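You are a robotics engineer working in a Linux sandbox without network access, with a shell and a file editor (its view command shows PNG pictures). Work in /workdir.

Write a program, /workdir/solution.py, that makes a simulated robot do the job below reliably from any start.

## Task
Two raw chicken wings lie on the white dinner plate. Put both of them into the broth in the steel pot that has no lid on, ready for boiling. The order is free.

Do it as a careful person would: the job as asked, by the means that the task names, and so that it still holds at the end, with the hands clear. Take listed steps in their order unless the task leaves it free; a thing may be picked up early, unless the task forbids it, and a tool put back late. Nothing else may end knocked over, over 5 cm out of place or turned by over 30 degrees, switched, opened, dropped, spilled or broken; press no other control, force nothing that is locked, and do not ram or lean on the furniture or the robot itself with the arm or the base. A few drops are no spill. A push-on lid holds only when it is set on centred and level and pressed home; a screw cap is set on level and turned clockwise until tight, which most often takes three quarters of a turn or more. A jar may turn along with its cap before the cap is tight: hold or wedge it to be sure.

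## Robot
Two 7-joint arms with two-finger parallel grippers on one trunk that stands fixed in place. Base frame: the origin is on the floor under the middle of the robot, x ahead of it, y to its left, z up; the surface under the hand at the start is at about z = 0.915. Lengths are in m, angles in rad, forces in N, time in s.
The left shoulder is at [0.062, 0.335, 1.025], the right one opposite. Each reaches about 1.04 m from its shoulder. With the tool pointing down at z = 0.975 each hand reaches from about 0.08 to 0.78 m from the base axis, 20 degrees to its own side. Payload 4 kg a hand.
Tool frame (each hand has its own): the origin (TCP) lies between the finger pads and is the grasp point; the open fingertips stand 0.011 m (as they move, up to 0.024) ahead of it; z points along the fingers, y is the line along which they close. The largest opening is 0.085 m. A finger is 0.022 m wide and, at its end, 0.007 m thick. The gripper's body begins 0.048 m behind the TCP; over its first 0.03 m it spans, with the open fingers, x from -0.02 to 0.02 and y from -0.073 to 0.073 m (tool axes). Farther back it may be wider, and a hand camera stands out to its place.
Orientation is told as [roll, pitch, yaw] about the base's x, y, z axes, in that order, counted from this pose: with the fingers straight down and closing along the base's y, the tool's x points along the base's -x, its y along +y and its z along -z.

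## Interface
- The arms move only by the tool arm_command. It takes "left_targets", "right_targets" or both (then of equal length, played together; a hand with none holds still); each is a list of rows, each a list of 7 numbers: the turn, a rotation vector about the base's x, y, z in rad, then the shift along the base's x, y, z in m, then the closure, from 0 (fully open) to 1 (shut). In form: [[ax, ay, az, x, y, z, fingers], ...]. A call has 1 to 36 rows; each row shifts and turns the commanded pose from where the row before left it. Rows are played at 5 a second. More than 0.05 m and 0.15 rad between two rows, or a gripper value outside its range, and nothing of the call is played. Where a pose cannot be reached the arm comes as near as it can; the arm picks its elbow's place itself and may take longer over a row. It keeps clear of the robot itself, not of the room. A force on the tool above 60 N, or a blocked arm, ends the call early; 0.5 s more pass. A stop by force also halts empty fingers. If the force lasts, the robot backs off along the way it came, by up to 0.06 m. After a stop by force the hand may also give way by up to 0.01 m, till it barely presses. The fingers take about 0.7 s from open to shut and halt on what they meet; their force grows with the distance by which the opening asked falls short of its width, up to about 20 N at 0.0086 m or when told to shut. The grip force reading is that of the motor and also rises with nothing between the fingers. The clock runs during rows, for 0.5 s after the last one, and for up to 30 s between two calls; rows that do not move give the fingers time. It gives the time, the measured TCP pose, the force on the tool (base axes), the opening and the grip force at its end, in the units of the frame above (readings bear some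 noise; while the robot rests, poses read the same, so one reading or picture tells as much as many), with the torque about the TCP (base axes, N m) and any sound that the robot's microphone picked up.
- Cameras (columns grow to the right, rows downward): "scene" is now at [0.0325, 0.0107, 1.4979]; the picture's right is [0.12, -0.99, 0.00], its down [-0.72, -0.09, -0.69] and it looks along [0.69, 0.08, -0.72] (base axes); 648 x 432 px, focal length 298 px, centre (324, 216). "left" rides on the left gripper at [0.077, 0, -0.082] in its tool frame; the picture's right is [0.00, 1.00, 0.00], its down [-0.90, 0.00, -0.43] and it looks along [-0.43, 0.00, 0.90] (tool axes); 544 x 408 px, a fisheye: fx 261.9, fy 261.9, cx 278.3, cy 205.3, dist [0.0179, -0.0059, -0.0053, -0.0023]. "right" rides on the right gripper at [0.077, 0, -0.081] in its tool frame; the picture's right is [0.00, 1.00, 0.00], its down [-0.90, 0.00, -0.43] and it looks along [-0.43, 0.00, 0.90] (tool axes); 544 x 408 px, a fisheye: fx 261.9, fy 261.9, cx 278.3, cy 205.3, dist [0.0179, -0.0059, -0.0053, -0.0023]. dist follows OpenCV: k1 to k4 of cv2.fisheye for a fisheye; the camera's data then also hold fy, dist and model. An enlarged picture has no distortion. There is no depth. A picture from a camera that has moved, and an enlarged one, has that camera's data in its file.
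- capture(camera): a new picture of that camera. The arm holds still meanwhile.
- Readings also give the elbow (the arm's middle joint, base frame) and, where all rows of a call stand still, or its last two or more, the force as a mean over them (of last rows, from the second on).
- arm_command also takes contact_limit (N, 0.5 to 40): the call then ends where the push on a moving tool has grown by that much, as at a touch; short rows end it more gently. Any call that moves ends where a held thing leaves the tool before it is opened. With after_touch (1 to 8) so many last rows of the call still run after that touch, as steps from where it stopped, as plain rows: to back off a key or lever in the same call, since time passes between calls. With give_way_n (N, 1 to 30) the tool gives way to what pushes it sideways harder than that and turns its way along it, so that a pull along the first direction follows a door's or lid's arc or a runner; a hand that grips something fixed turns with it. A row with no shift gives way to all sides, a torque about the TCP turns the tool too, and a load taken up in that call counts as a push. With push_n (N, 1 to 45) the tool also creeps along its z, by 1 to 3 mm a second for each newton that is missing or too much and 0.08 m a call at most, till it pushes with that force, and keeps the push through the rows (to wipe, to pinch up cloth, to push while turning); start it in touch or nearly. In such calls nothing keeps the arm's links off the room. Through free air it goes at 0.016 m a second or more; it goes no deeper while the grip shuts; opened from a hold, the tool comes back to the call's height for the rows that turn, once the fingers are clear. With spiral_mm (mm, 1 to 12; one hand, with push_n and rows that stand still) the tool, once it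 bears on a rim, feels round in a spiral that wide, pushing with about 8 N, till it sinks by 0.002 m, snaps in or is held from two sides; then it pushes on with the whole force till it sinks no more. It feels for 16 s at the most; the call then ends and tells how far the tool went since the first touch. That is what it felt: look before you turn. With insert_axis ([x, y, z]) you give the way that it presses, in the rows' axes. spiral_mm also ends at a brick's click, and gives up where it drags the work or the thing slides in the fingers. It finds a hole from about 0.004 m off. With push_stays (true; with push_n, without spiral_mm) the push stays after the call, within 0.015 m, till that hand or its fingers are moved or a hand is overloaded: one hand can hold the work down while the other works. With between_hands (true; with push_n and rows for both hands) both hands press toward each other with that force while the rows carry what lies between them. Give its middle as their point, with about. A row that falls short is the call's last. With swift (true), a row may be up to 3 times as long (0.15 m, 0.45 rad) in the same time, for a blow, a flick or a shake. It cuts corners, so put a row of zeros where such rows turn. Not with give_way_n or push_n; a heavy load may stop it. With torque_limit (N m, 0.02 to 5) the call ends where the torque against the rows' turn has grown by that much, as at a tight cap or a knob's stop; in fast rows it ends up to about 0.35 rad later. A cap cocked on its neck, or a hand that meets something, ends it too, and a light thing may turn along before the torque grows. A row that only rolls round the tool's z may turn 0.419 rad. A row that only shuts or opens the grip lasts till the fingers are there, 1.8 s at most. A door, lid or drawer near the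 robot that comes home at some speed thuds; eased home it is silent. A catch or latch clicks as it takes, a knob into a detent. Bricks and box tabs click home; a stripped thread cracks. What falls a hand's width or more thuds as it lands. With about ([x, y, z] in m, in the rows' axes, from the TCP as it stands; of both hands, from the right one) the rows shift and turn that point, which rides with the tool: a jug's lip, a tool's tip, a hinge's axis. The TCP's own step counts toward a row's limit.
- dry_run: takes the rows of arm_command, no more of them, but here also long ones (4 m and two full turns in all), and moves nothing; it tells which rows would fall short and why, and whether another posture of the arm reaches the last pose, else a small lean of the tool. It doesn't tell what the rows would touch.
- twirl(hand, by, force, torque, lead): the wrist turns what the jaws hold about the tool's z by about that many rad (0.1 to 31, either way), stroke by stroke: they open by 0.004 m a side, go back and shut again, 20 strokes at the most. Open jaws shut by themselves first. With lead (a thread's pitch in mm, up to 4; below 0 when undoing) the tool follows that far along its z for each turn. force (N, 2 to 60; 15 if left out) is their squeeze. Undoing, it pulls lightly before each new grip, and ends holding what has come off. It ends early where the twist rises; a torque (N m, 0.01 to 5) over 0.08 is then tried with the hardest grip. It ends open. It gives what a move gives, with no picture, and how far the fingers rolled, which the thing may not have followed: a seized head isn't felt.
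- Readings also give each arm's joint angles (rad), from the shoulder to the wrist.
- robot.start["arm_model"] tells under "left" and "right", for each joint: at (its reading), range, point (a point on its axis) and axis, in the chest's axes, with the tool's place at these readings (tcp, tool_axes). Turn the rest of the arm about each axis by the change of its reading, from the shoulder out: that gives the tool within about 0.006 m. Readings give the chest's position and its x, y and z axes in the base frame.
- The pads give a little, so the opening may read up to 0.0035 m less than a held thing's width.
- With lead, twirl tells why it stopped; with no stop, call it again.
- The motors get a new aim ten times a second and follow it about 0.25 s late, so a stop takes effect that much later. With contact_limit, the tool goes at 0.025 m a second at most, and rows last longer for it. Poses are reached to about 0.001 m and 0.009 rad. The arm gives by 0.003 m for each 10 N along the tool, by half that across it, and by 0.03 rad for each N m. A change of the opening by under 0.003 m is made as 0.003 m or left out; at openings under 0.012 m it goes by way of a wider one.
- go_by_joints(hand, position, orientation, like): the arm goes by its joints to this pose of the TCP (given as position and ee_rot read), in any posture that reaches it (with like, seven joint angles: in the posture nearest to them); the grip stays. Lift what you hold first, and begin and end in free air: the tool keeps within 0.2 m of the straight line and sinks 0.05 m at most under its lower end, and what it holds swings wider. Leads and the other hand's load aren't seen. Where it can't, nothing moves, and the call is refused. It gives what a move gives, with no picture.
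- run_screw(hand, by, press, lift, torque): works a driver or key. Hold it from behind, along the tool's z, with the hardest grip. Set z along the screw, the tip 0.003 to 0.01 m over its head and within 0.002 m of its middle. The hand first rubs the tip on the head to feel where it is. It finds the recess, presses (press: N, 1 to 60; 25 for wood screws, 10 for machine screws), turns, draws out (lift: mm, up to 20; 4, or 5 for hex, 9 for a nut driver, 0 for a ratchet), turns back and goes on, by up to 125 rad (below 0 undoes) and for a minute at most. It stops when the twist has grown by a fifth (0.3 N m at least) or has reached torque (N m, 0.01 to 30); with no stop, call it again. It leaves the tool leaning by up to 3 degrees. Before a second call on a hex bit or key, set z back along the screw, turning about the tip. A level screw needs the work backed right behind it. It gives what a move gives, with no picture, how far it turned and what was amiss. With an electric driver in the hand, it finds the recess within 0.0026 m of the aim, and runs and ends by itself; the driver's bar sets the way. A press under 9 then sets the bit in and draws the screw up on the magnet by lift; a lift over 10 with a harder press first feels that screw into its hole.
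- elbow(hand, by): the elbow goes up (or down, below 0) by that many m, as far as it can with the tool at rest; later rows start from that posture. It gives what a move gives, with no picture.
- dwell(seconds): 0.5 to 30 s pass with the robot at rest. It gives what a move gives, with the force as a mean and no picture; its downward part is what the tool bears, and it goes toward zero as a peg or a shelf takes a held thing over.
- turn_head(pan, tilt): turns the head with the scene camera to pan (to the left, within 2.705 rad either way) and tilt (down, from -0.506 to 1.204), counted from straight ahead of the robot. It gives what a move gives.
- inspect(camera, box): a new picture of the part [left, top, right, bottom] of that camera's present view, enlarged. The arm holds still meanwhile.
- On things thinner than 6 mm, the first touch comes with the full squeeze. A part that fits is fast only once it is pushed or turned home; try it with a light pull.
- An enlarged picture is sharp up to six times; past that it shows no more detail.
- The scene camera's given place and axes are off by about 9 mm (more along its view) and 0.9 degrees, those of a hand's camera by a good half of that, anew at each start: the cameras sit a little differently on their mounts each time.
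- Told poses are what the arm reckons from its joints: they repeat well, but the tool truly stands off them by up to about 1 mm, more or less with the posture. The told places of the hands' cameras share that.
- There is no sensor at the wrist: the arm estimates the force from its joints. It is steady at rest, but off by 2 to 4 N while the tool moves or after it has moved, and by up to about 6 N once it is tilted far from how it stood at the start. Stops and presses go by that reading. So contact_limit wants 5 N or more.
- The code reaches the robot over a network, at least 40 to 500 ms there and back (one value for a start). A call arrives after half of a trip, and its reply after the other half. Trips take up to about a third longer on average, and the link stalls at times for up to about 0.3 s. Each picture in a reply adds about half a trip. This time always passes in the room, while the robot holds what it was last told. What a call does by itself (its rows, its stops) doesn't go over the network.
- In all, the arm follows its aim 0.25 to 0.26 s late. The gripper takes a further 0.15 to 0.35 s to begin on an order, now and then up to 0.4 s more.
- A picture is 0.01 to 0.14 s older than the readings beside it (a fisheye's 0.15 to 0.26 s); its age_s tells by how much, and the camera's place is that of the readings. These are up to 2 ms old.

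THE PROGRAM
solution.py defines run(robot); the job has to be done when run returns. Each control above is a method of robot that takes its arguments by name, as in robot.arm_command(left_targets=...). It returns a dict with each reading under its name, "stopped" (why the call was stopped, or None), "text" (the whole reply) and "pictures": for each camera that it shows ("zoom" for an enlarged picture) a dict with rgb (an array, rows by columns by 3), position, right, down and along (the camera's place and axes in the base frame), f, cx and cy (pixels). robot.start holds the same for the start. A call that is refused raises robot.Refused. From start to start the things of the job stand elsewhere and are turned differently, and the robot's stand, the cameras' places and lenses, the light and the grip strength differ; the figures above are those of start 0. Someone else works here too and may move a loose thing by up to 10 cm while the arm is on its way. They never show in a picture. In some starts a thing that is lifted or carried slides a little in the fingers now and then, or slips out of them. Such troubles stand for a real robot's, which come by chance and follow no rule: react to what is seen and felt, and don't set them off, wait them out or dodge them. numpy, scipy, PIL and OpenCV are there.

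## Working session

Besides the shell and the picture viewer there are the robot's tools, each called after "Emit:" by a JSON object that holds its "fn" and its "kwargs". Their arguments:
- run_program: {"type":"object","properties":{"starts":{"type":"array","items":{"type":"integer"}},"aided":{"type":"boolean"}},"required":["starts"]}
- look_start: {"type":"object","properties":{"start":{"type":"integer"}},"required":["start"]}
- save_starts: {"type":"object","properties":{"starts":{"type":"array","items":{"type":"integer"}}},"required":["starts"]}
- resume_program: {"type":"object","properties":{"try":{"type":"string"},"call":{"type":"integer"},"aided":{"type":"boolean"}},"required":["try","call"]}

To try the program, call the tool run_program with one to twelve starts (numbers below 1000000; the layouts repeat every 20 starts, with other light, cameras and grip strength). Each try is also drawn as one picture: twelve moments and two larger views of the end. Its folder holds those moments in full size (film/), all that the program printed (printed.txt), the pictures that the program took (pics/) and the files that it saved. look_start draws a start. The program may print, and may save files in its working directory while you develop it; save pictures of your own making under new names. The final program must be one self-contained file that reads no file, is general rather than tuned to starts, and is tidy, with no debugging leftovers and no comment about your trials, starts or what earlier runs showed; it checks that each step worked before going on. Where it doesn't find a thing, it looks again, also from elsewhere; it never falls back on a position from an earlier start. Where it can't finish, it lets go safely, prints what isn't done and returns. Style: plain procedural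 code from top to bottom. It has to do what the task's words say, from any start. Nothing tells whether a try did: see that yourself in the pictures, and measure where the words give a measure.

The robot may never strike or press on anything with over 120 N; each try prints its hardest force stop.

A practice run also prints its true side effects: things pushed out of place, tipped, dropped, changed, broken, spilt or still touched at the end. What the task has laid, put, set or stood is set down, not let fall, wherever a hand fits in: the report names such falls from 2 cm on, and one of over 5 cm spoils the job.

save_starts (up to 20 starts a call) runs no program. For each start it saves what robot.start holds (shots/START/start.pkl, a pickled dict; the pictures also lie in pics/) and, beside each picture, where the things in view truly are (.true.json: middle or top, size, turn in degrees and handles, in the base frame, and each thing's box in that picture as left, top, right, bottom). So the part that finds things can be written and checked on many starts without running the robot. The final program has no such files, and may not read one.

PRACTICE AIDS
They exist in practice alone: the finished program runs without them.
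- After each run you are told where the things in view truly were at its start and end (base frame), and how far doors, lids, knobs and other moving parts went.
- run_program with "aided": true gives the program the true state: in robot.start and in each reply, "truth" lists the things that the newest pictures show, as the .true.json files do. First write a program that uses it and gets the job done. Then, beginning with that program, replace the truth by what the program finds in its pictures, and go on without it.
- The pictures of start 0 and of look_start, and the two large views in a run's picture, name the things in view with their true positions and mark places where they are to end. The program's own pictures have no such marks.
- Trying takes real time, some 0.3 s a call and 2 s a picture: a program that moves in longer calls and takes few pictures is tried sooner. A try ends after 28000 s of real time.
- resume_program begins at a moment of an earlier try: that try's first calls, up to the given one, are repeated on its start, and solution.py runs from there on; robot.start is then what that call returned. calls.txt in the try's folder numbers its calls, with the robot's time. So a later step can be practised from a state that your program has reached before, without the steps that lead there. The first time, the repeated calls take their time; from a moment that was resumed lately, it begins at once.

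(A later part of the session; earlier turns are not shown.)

Emit:
{"fn": "run_program", "kwargs": {"starts": [300,301,302,303,304,305,306,307,308,309,310,311]}}

```text
start 300: the program ran to its end; ended at 119 s after 64 calls; force stops 0; side effects: none; picture: runs/041_start300/film.png
truly, at the start (base frame, m): chicken wing middle [0.414, -0.02, 0.938]; stock pot middle [0.68, 0.133, 1.003], turned -90.0 degrees; chicken wing middle [0.317, -0.022, 0.936]; foam meat tray middle [0.623, -0.181, 0.938], turned -97.0 degrees; soaked meat pad middle [0.622, -0.183, 0.922], its own corners [[0.566, -0.041, 0.921], [0.529, -0.297, 0.921], [0.669, -0.32, 0.928], [0.708, -0.068, 0.925]], 100% lying open; dinner plate middle [0.36, -0.02, 0.927], turned -90.0 degrees; tongs middle [0.656, -0.545, 0.93], turned 0.0 degrees; top pantry drawers pan drawer middle [0.447, -0.08, 0.782], slid to 0.0 (shut 0.0, open 0.475)
truly, at the end (base frame, m): stock pot middle [0.68, 0.133, 1.003], turned -90.0 degrees; salt canister lid middle [0.789, 0.427, 1.06], turned -28.0 degrees; dinner plate middle [0.36, -0.02, 0.927], turned -90.0 degrees; tongs middle [0.656, -0.545, 0.93], turned 0.0 degrees
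truly, parts that move: top pantry drawers pan drawer slides from 0 (shut) to 475 (open) mm: 0 at the start, 0 to 0 on the way, 0 at the end; left rear knob turns from 180 (shut) to 0 (open) degrees: 180 at the start, 180 to 180 on the way, 180 at the end; left front knob turns from 180 (shut) to 0 (open) degrees: 180 at the start, 180 to 180 on the way, 180 at the end; middle pantry drawers pan drawer slides from 0 (shut) to 475 (open) mm: 0 at the start, 0 to 0 on the way, 0 at the end; timer start button slides from 0 (shut) to 4 (open) mm: -0 at the start, -0 to -0 on the way, -0 at the end
Both wings lie in the broth.

start 301: the program ran to its end; ended at 122 s after 64 calls; force stops 0; side effects: none; picture: runs/041_start301/film.png
truly, at the start (base frame, m): chicken wing middle [0.414, -0.12, 0.938]; stock pot middle [0.68, 0.033, 1.003], turned -90.0 degrees; chicken wing middle [0.317, -0.122, 0.936]; dinner plate middle [0.36, -0.12, 0.927], turned -90.0 degrees; salt canister lid middle [0.789, 0.327, 1.06], turned -28.0 degrees; trivet middle [0.62, 0.64, 0.924], turned -90.0 degrees; red salt canister middle [0.789, 0.327, 0.989], turned -28.0 degrees
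truly, at the end (base frame, m): stock pot middle [0.68, 0.033, 1.003], turned -90.0 degrees; dinner plate middle [0.36, -0.12, 0.927], turned -90.0 degrees; foam meat tray middle [0.623, -0.281, 0.938], turned -97.0 degrees; soaked meat pad middle [0.622, -0.283, 0.922], its own corners [[0.566, -0.141, 0.921], [0.529, -0.397, 0.921], [0.669, -0.42, 0.928], [0.708, -0.168, 0.925]], 100% lying open; salt canister lid middle [0.789, 0.327, 1.06], turned -28.0 degrees
truly, parts that move: top pantry drawers pan drawer slides from 0 (shut) to 475 (open) mm: 0 at the start, 0 to 0 on the way, 0 at the end; left rear knob turns from 180 (shut) to 0 (open) degrees: 180 at the start, 180 to 180 on the way, 180 at the end; left front knob turns from 180 (shut) to 0 (open) degrees: 180 at the start, 180 to 180 on the way, 180 at the end; middle pantry drawers pan drawer slides from 0 (shut) to 475 (open) mm: 0 at the start, 0 to 0 on the way, 0 at the end; timer start button slides from 0 (shut) to 4 (open) mm: -0 at the start, -0 to -0 on the way, -0 at the end
Both wings lie in the broth.

start 302: the program ran to its end; ended at 116 s after 63 calls; force stops 0; side effects: none; picture: runs/041_start302/film.png
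truly, at the start (base frame, m): chicken wing middle [0.414, -0.07, 0.938]; stock pot middle [0.68, 0.083, 1.003], turned -90.0 degrees; chicken wing middle [0.317, -0.072, 0.936]; dinner plate middle [0.36, -0.07, 0.927], turned -90.0 degrees; foam meat tray middle [0.623, -0.231, 0.938], turned -97.0 degrees; soaked meat pad middle [0.622, -0.233, 0.922], its own corners [[0.566, -0.091, 0.921], [0.529, -0.347, 0.921], [0.669, -0.37, 0.928], [0.708, -0.118, 0.925]], 100% lying open; top pantry drawers pan drawer middle [0.447, -0.13, 0.782], slid to 0.0 (shut 0.0, open 0.475); salt canister lid middle [0.789, 0.377, 1.06], turned -28.0 degrees; tongs middle [0.656, -0.595, 0.93], turned 0.0 degrees; red salt canister middle [0.789, 0.377, 0.989], turned -28.0 degrees
truly, at the end (base frame, m): stock pot middle [0.68, 0.083, 1.003], turned -90.0 degrees; salt canister lid middle [0.789, 0.377, 1.06], turned -28.0 degrees; foam meat tray middle [0.623, -0.231, 0.938], turned -97.0 degrees; soaked meat pad middle [0.622, -0.233, 0.922], its own corners [[0.566, -0.091, 0.921], [0.529, -0.347, 0.921], [0.669, -0.37, 0.928], [0.708, -0.118, 0.925]], 100% lying open; dinner plate middle [0.36, -0.07, 0.927], turned -90.0 degrees
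truly, parts that move: top pantry drawers pan drawer slides from 0 (shut) to 475 (open) mm: 0 at the start, 0 to 0 on the way, 0 at the end; left rear knob turns from 180 (shut) to 0 (open) degrees: 180 at the start, 180 to 180 on the way, 180 at the end; left front knob turns from 180 (shut) to 0 (open) degrees: 180 at the start, 180 to 180 on the way, 180 at the end; middle pantry drawers pan drawer slides from 0 (shut) to 475 (open) mm: 0 at the start, 0 to 0 on the way, 0 at the end; timer start button slides from 0 (shut) to 4 (open) mm: -0 at the start, -0 to -0 on the way, -0 at the end
Both wings lie in the broth.

start 303: the program ran to its end; ended at 1013 s after 567 calls; force stops 0; side effects: none; picture: runs/041_start303/film.png
truly, at the start (base frame, m): chicken wing middle [0.414, -0.02, 0.938]; stock pot middle [0.68, 0.133, 1.003], turned -90.0 degrees; chicken wing middle [0.317, -0.022, 0.936]; foam meat tray middle [0.623, -0.181, 0.938], turned -97.0 degrees; soaked meat pad middle [0.622, -0.183, 0.922], its own corners [[0.566, -0.041, 0.921], [0.529, -0.297, 0.921], [0.669, -0.32, 0.928], [0.708, -0.068, 0.925]], 100% lying open; dinner plate middle [0.36, -0.02, 0.927], turned -90.0 degrees; tongs middle [0.656, -0.545, 0.93], turned 0.0 degrees; salt canister lid middle [0.789, 0.427, 1.06], turned -28.0 degrees; top pantry drawers pan drawer middle [0.447, -0.08, 0.782], slid to 0.0 (shut 0.0, open 0.475)
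truly, at the end (base frame, m): chicken wing middle [0.388, 0.014, 0.938]; stock pot middle [0.68, 0.133, 1.003], turned -90.0 degrees; chicken wing middle [0.318, 0.071, 0.938]; foam meat tray middle [0.616, -0.18, 0.938], turned -99.0 degrees; soaked meat pad middle [0.615, -0.182, 0.923], its own corners [[0.563, -0.038, 0.921], [0.518, -0.292, 0.921], [0.658, -0.32, 0.928], [0.704, -0.069, 0.925]], 100% lying open; soup pot lid middle [0.806, -0.289, 1.145], turned -97.0 degrees; tongs middle [0.656, -0.545, 0.93], turned 0.0 degrees; dinner plate middle [0.331, 0.013, 0.927], turned -83.0 degrees
truly, parts that move: top pantry drawers pan drawer slides from 0 (shut) to 475 (open) mm: 0 at the start, 0 to 0 on the way, 0 at the end; right rear knob turns from 180 (shut) to 0 (open) degrees: 180 at the start, 180 to 180 on the way, 180 at the end; right front knob turns from 180 (shut) to 0 (open) degrees: 180 at the start, 180 to 180 on the way, 180 at the end; hob timer dial turns from 0 (shut) to 300 (open) degrees: 0 at the start, 0 to 0 on the way, 0 at the end; timer start button slides from 0 (shut) to 4 (open) mm: -0 at the start, -0 to -0 on the way, -0 at the end; middle pantry drawers pan drawer slides from 0 (shut) to 475 (open) mm: 0 at the start, 0 to 0 on the way, 0 at the end; left rear knob turns from 180 (shut) to 0 (open) degrees: 180 at the start, 180 to 180 on the way, 180 at the end
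Not done: only 1 of the two wings could be seen in the broth.

start 304: the program ran to its end; ended at 134 s after 62 calls; force stops 0; side effects: none; picture: runs/041_start304/film.png
truly, at the start (base frame, m): chicken wing middle [0.414, -0.12, 0.938]; stock pot middle [0.68, 0.033, 1.003], turned -90.0 degrees; chicken wing middle [0.317, -0.122, 0.936]; dinner plate middle [0.36, -0.12, 0.927], turned -90.0 degrees; salt canister lid middle [0.789, 0.327, 1.06], turned -28.0 degrees; trivet middle [0.62, 0.64, 0.924], turned -90.0 degrees; red salt canister middle [0.789, 0.327, 0.989], turned -28.0 degrees
truly, at the end (base frame, m): stock pot middle [0.68, 0.033, 1.003], turned -90.0 degrees; dinner plate middle [0.36, -0.12, 0.927], turned -90.0 degrees; foam meat tray middle [0.623, -0.281, 0.938], turned -97.0 degrees; soaked meat pad middle [0.622, -0.283, 0.922], its own corners [[0.566, -0.141, 0.921], [0.529, -0.397, 0.921], [0.669, -0.42, 0.928], [0.708, -0.168, 0.925]], 100% lying open; salt canister lid middle [0.789, 0.327, 1.06], turned -28.0 degrees
truly, parts that move: top pantry drawers pan drawer slides from 0 (shut) to 475 (open) mm: 0 at the start, 0 to 0 on the way, 0 at the end; left rear knob turns from 180 (shut) to 0 (open) degrees: 180 at the start, 180 to 180 on the way, 180 at the end; left front knob turns from 180 (shut) to 0 (open) degrees: 180 at the start, 180 to 180 on the way, 180 at the end; middle pantry drawers pan drawer slides from 0 (shut) to 475 (open) mm: 0 at the start, 0 to 0 on the way, 0 at the end; timer start button slides from 0 (shut) to 4 (open) mm: -0 at the start, -0 to -0 on the way, -0 at the end
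Both wings lie in the broth.

start 305: the program ran to its end; ended at 118 s after 64 calls; force stops 0; side effects: none; picture: runs/041_start305/film.png
truly, at the start (base frame, m): chicken wing middle [0.414, -0.07, 0.938]; stock pot middle [0.68, 0.083, 1.003], turned -90.0 degrees; chicken wing middle [0.317, -0.072, 0.936]; dinner plate middle [0.36, -0.07, 0.927], turned -90.0 degrees; salt canister lid middle [0.789, 0.377, 1.06], turned -28.0 degrees; red salt canister middle [0.789, 0.377, 0.989], turned -28.0 degrees
truly, at the end (base frame, m): stock pot middle [0.68, 0.083, 1.003], turned -90.0 degrees; salt canister lid middle [0.789, 0.377, 1.06], turned -28.0 degrees; foam meat tray middle [0.623, -0.231, 0.938], turned -97.0 degrees; soaked meat pad middle [0.622, -0.233, 0.922], its own corners [[0.566, -0.091, 0.921], [0.529, -0.347, 0.921], [0.669, -0.37, 0.928], [0.708, -0.118, 0.925]], 100% lying open; dinner plate middle [0.36, -0.07, 0.927], turned -90.0 degrees
truly, parts that move: top pantry drawers pan drawer slides from 0 (shut) to 475 (open) mm: 0 at the start, 0 to 0 on the way, 0 at the end; left rear knob turns from 180 (shut) to 0 (open) degrees: 180 at the start, 180 to 180 on the way, 180 at the end; left front knob turns from 180 (shut) to 0 (open) degrees: 180 at the start, 180 to 180 on the way, 180 at the end; timer start button slides from 0 (shut) to 4 (open) mm: -0 at the start, -0 to -0 on the way, -0 at the end; middle pantry drawers pan drawer slides from 0 (shut) to 475 (open) mm: 0 at the start, 0 to 0 on the way, 0 at the end
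Both wings lie in the broth.

start 306: the program ran to its end; ended at 124 s after 63 calls; force stops 0; side effects: none; picture: runs/041_start306/film.png
truly, at the start (base frame, m): chicken wing middle [0.414, -0.02, 0.938]; stock pot middle [0.68, 0.133, 1.003], turned -90.0 degrees; chicken wing middle [0.317, -0.022, 0.936]; dinner plate middle [0.36, -0.02, 0.927], turned -90.0 degrees; foam meat tray middle [0.623, -0.181, 0.938], turned -97.0 degrees
truly, at the end (base frame, m): stock pot middle [0.68, 0.133, 1.003], turned -90.0 degrees; salt canister lid middle [0.789, 0.427, 1.06], turned -28.0 degrees; dinner plate middle [0.36, -0.02, 0.927], turned -90.0 degrees; tongs middle [0.656, -0.546, 0.93], turned 0.0 degrees
truly, parts that move: top pantry drawers pan drawer slides from 0 (shut) to 475 (open) mm: 0 at the start, 0 to 0 on the way, 0 at the end; left rear knob turns from 180 (shut) to 0 (open) degrees: 180 at the start, 180 to 180 on the way, 180 at the end; left front knob turns from 180 (shut) to 0 (open) degrees: 180 at the start, 180 to 180 on the way, 180 at the end; middle pantry drawers pan drawer slides from 0 (shut) to 475 (open) mm: 0 at the start, 0 to 0 on the way, 0 at the end; timer start button slides from 0 (shut) to 4 (open) mm: -0 at the start, -0 to -0 on the way, -0 at the end
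Both wings lie in the broth.

start 307: the program ran to its end; ended at 123 s after 65 calls; force stops 0; side effects: none; picture: runs/041_start307/film.png
truly, at the start (base frame, m): chicken wing middle [0.414, -0.12, 0.938]; stock pot middle [0.68, 0.033, 1.003], turned -90.0 degrees; chicken wing middle [0.317, -0.122, 0.936]; salt canister lid middle [0.789, 0.327, 1.06], turned -28.0 degrees; red salt canister middle [0.789, 0.327, 0.989], turned -28.0 degrees; dinner plate middle [0.36, -0.12, 0.927], turned -90.0 degrees; trivet middle [0.62, 0.64, 0.924], turned -90.0 degrees; blue ceramic salt pig middle [0.895, 0.341, 0.996], turned -90.0 degrees
truly, at the end (base frame, m): stock pot middle [0.68, 0.033, 1.003], turned -90.0 degrees; dinner plate middle [0.36, -0.12, 0.927], turned -90.0 degrees; foam meat tray middle [0.623, -0.281, 0.938], turned -97.0 degrees; soaked meat pad middle [0.622, -0.283, 0.922], its own corners [[0.566, -0.141, 0.921], [0.529, -0.397, 0.921], [0.669, -0.42, 0.928], [0.708, -0.168, 0.925]], 100% lying open; salt canister lid middle [0.789, 0.327, 1.06], turned -28.0 degrees
truly, parts that move: top pantry drawers pan drawer slides from 0 (shut) to 475 (open) mm: 0 at the start, 0 to 0 on the way, 0 at the end; left rear knob turns from 180 (shut) to 0 (open) degrees: 180 at the start, 180 to 180 on the way, 180 at the end; left front knob turns from 180 (shut) to 0 (open) degrees: 180 at the start, 180 to 180 on the way, 180 at the end; middle pantry drawers pan drawer slides from 0 (shut) to 475 (open) mm: 0 at the start, 0 to 0 on the way, 0 at the end; timer start button slides from 0 (shut) to 4 (open) mm: -0 at the start, -0 to -0 on the way, -0 at the end
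Both wings lie in the broth.

start 308: the program ran to its end; ended at 127 s after 63 calls; force stops 0; side effects: none; picture: runs/041_start308/film.png
truly, at the start (base frame, m): chicken wing middle [0.414, -0.07, 0.938]; stock pot middle [0.68, 0.083, 1.003], turned -90.0 degrees; chicken wing middle [0.317, -0.072, 0.936]; dinner plate middle [0.36, -0.07, 0.927], turned -90.0 degrees; foam meat tray middle [0.623, -0.231, 0.938], turned -97.0 degrees; soaked meat pad middle [0.622, -0.233, 0.922], its own corners [[0.566, -0.091, 0.921], [0.529, -0.347, 0.921], [0.669, -0.37, 0.928], [0.708, -0.118, 0.925]], 100% lying open; top pantry drawers pan drawer middle [0.447, -0.13, 0.782], slid to 0.0 (shut 0.0, open 0.475); tongs middle [0.656, -0.595, 0.93], turned 0.0 degrees
truly, at the end (base frame, m): stock pot middle [0.68, 0.083, 1.003], turned -90.0 degrees; salt canister lid middle [0.789, 0.377, 1.06], turned -28.0 degrees; foam meat tray middle [0.623, -0.231, 0.938], turned -97.0 degrees; soaked meat pad middle [0.622, -0.233, 0.922], its own corners [[0.566, -0.091, 0.921], [0.529, -0.347, 0.921], [0.669, -0.37, 0.928], [0.708, -0.118, 0.925]], 100% lying open; dinner plate middle [0.36, -0.07, 0.927], turned -90.0 degrees
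truly, parts that move: top pantry drawers pan drawer slides from 0 (shut) to 475 (open) mm: 0 at the start, 0 to 0 on the way, 0 at the end; left rear knob turns from 180 (shut) to 0 (open) degrees: 180 at the start, 180 to 180 on the way, 180 at the end; left front knob turns from 180 (shut) to 0 (open) degrees: 180 at the start, 180 to 180 on the way, 180 at the end; timer start button slides from 0 (shut) to 4 (open) mm: -0 at the start, -0 to -0 on the way, -0 at the end; middle pantry drawers pan drawer slides from 0 (shut) to 475 (open) mm: 0 at the start, 0 to 0 on the way, 0 at the end
Both wings lie in the broth.

start 309: the program ran to its end; ended at 114 s after 62 calls; force stops 0; side effects: none; picture: runs/041_start309/film.png
truly, at the start (base frame, m): chicken wing middle [0.414, -0.02, 0.938]; stock pot middle [0.68, 0.133, 1.003], turned -90.0 degrees; chicken wing middle [0.317, -0.022, 0.936]; foam meat tray middle [0.623, -0.181, 0.938], turned -97.0 degrees; soaked meat pad middle [0.622, -0.183, 0.922], its own corners [[0.566, -0.041, 0.921], [0.529, -0.297, 0.921], [0.669, -0.32, 0.928], [0.708, -0.068, 0.925]], 100% lying open; dinner plate middle [0.36, -0.02, 0.927], turned -90.0 degrees; tongs middle [0.656, -0.545, 0.93], turned 0.0 degrees; salt canister lid middle [0.789, 0.427, 1.06], turned -28.0 degrees; top pantry drawers pan drawer middle [0.447, -0.08, 0.782], slid to 0.0 (shut 0.0, open 0.475)
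truly, at the end (base frame, m): stock pot middle [0.68, 0.133, 1.003], turned -90.0 degrees; salt canister lid middle [0.789, 0.427, 1.06], turned -28.0 degrees; dinner plate middle [0.36, -0.02, 0.927], turned -90.0 degrees; tongs middle [0.656, -0.545, 0.93], turned 0.0 degrees
truly, parts that move: top pantry drawers pan drawer slides from 0 (shut) to 475 (open) mm: 0 at the start, 0 to 0 on the way, 0 at the end; left rear knob turns from 180 (shut) to 0 (open) degrees: 180 at the start, 180 to 180 on the way, 180 at the end; left front knob turns from 180 (shut) to 0 (open) degrees: 180 at the start, 180 to 180 on the way, 180 at the end; middle pantry drawers pan drawer slides from 0 (shut) to 475 (open) mm: 0 at the start, 0 to 0 on the way, 0 at the end; timer start button slides from 0 (shut) to 4 (open) mm: -0 at the start, -0 to -0 on the way, -0 at the end
Both wings lie in the broth.

start 310: the program ran to its end; ended at 129 s after 62 calls; force stops 0; side effects: none; picture: runs/041_start310/film.png
truly, at the start (base frame, m): chicken wing middle [0.414, -0.12, 0.938]; stock pot middle [0.68, 0.033, 1.003], turned -90.0 degrees; chicken wing middle [0.317, -0.122, 0.936]; salt canister lid middle [0.789, 0.327, 1.06], turned -28.0 degrees; red salt canister middle [0.789, 0.327, 0.989], turned -28.0 degrees; dinner plate middle [0.36, -0.12, 0.927], turned -90.0 degrees; trivet middle [0.62, 0.64, 0.924], turned -90.0 degrees; blue ceramic salt pig middle [0.895, 0.341, 0.996], turned -90.0 degrees
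truly, at the end (base frame, m): stock pot middle [0.68, 0.033, 1.003], turned -90.0 degrees; dinner plate middle [0.36, -0.12, 0.927], turned -90.0 degrees; foam meat tray middle [0.623, -0.281, 0.938], turned -97.0 degrees; soaked meat pad middle [0.622, -0.283, 0.922], its own corners [[0.566, -0.141, 0.921], [0.529, -0.397, 0.921], [0.669, -0.42, 0.928], [0.708, -0.168, 0.925]], 100% lying open; salt canister lid middle [0.789, 0.327, 1.06], turned -28.0 degrees
truly, parts that move: top pantry drawers pan drawer slides from 0 (shut) to 475 (open) mm: 0 at the start, 0 to 0 on the way, 0 at the end; left rear knob turns from 180 (shut) to 0 (open) degrees: 180 at the start, 180 to 180 on the way, 180 at the end; left front knob turns from 180 (shut) to 0 (open) degrees: 180 at the start, 180 to 180 on the way, 180 at the end; middle pantry drawers pan drawer slides from 0 (shut) to 475 (open) mm: 0 at the start, 0 to 0 on the way, 0 at the end; timer start button slides from 0 (shut) to 4 (open) mm: -0 at the start, -0 to -0 on the way, -0 at the end
Both wings lie in the broth.

start 311: the program ran to its end; ended at 130 s after 64 calls; force stops 0; side effects: none; picture: runs/041_start311/film.png
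truly, at the start (base frame, m): chicken wing middle [0.414, -0.07, 0.938]; stock pot middle [0.68, 0.083, 1.003], turned -90.0 degrees; chicken wing middle [0.317, -0.072, 0.936]; dinner plate middle [0.36, -0.07, 0.927], turned -90.0 degrees; salt canister lid middle [0.789, 0.377, 1.06], turned -28.0 degrees; red salt canister middle [0.789, 0.377, 0.989], turned -28.0 degrees
truly, at the end (base frame, m): stock pot middle [0.68, 0.083, 1.003], turned -90.0 degrees; dinner plate middle [0.36, -0.07, 0.927], turned -90.0 degrees; foam meat tray middle [0.623, -0.231, 0.938], turned -97.0 degrees; soaked meat pad middle [0.622, -0.233, 0.922], its own corners [[0.566, -0.091, 0.921], [0.529, -0.347, 0.921], [0.669, -0.37, 0.928], [0.708, -0.118, 0.925]], 100% lying open; salt canister lid middle [0.789, 0.377, 1.06], turned -28.0 degrees
truly, parts that move: top pantry drawers pan drawer slides from 0 (shut) to 475 (open) mm: 0 at the start, 0 to 0 on the way, 0 at the end; left rear knob turns from 180 (shut) to 0 (open) degrees: 180 at the start, 180 to 180 on the way, 180 at the end; left front knob turns from 180 (shut) to 0 (open) degrees: 180 at the start, 180 to 180 on the way, 180 at the end; middle pantry drawers pan drawer slides from 0 (shut) to 475 (open) mm: 0 at the start, 0 to 0 on the way, 0 at the end; timer start button slides from 0 (shut) to 4 (open) mm: -0 at the start, -0 to -0 on the way, -0 at the end
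Both wings lie in the broth.
```

View /workdir/runs/041_start303/film.png

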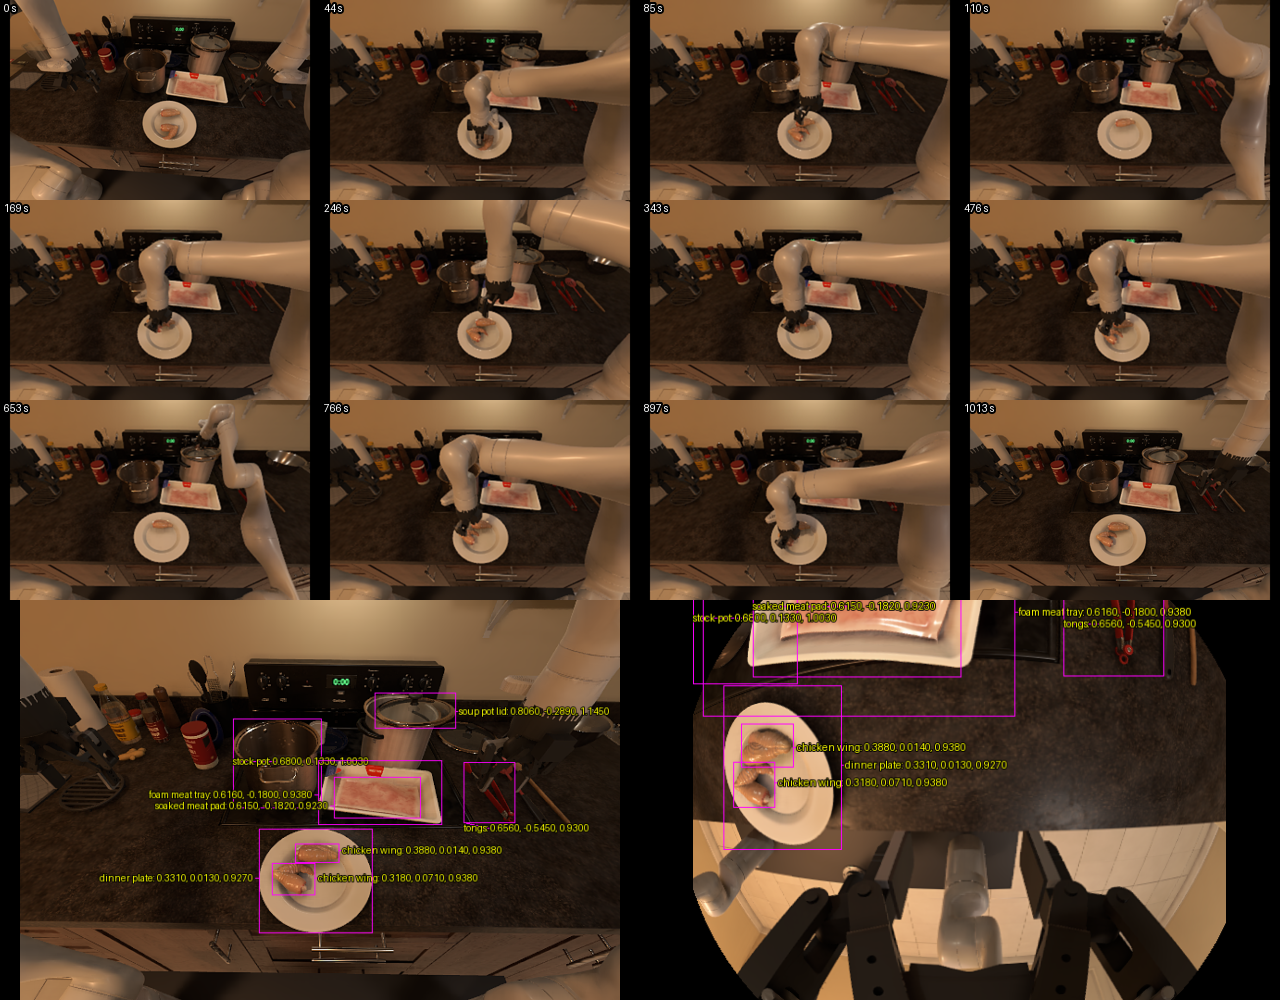

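```bash
cd /workdir && head -60 runs/041_start303/calls.txt | tr '\n' ';'; ls runs/041_start303/pics | grep png | head -30 | tr '\n' ' '; cat runs/041_start303/pics/004_scene.json
```

```text
1 1.4 s arm_command;2 3.0 s arm_command;3 4.2 s turn_head;4 4.4 s capture;5 13.6 s go_by_joints;6 16.3 s arm_command;7 16.5 s capture;8 18.3 s arm_command;9 18.5 s capture;10 24.7 s arm_command;11 24.9 s capture;12 26.8 s arm_command;13 27.0 s capture;14 31.1 s arm_command;15 31.3 s capture;16 33.2 s arm_command;17 33.4 s capture;18 39.2 s arm_command;19 40.3 s arm_command;20 40.5 s capture;21 44.3 s arm_command;22 45.6 s arm_command;23 46.7 s arm_command;24 48.6 s arm_command;25 50.3 s arm_command;26 55.8 s arm_command;27 56.0 s capture;28 57.1 s arm_command;29 57.3 s capture;30 58.3 s arm_command;31 58.5 s capture;32 59.6 s arm_command;33 59.8 s capture;34 65.3 s arm_command;35 69.8 s arm_command;36 71.3 s arm_command;37 73.2 s arm_command;38 78.7 s arm_command;39 78.9 s capture;40 83.2 s arm_command;41 83.5 s capture;42 85.1 s arm_command;43 85.3 s capture;44 86.7 s arm_command;45 87.8 s arm_command;46 88.1 s capture;47 91.8 s arm_command;48 93.3 s arm_command;49 95.1 s arm_command;50 96.8 s arm_command;51 98.5 s arm_command;52 103.9 s arm_command;53 104.1 s capture;54 107.4 s arm_command;55 109.6 s arm_command;56 110.5 s arm_command;57 110.7 s capture;58 111.8 s arm_command;59 112.0 s capture;60 113.2 s arm_command;000_left.png 000_right.png 000_scene.png 004_scene.png 008_right.png 010_right.png 013_right.png 015_right.png 018_right.png 020_right.png 024_right.png 034_right.png 036_right.png 038_right.png 040_right.png 049_right.png 051_right.png 054_right.png 057_right.png 067_right.png 072_right.png 074_right.png 076_right.png 078_right.png 086_right.png 089_right.png 091_right.png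 094_right.png 103_right.png 105_right.png {"position": [0.0346, 0.0002, 1.5003], "right": [0.0018, -1.0, 0.0], "down": [-0.7036, -0.0012, -0.7106], "along": [0.7106, 0.0012, -0.7036], "f": 277.6, "cx": 324.0, "cy": 216.0, "age_s": 0.03}
```

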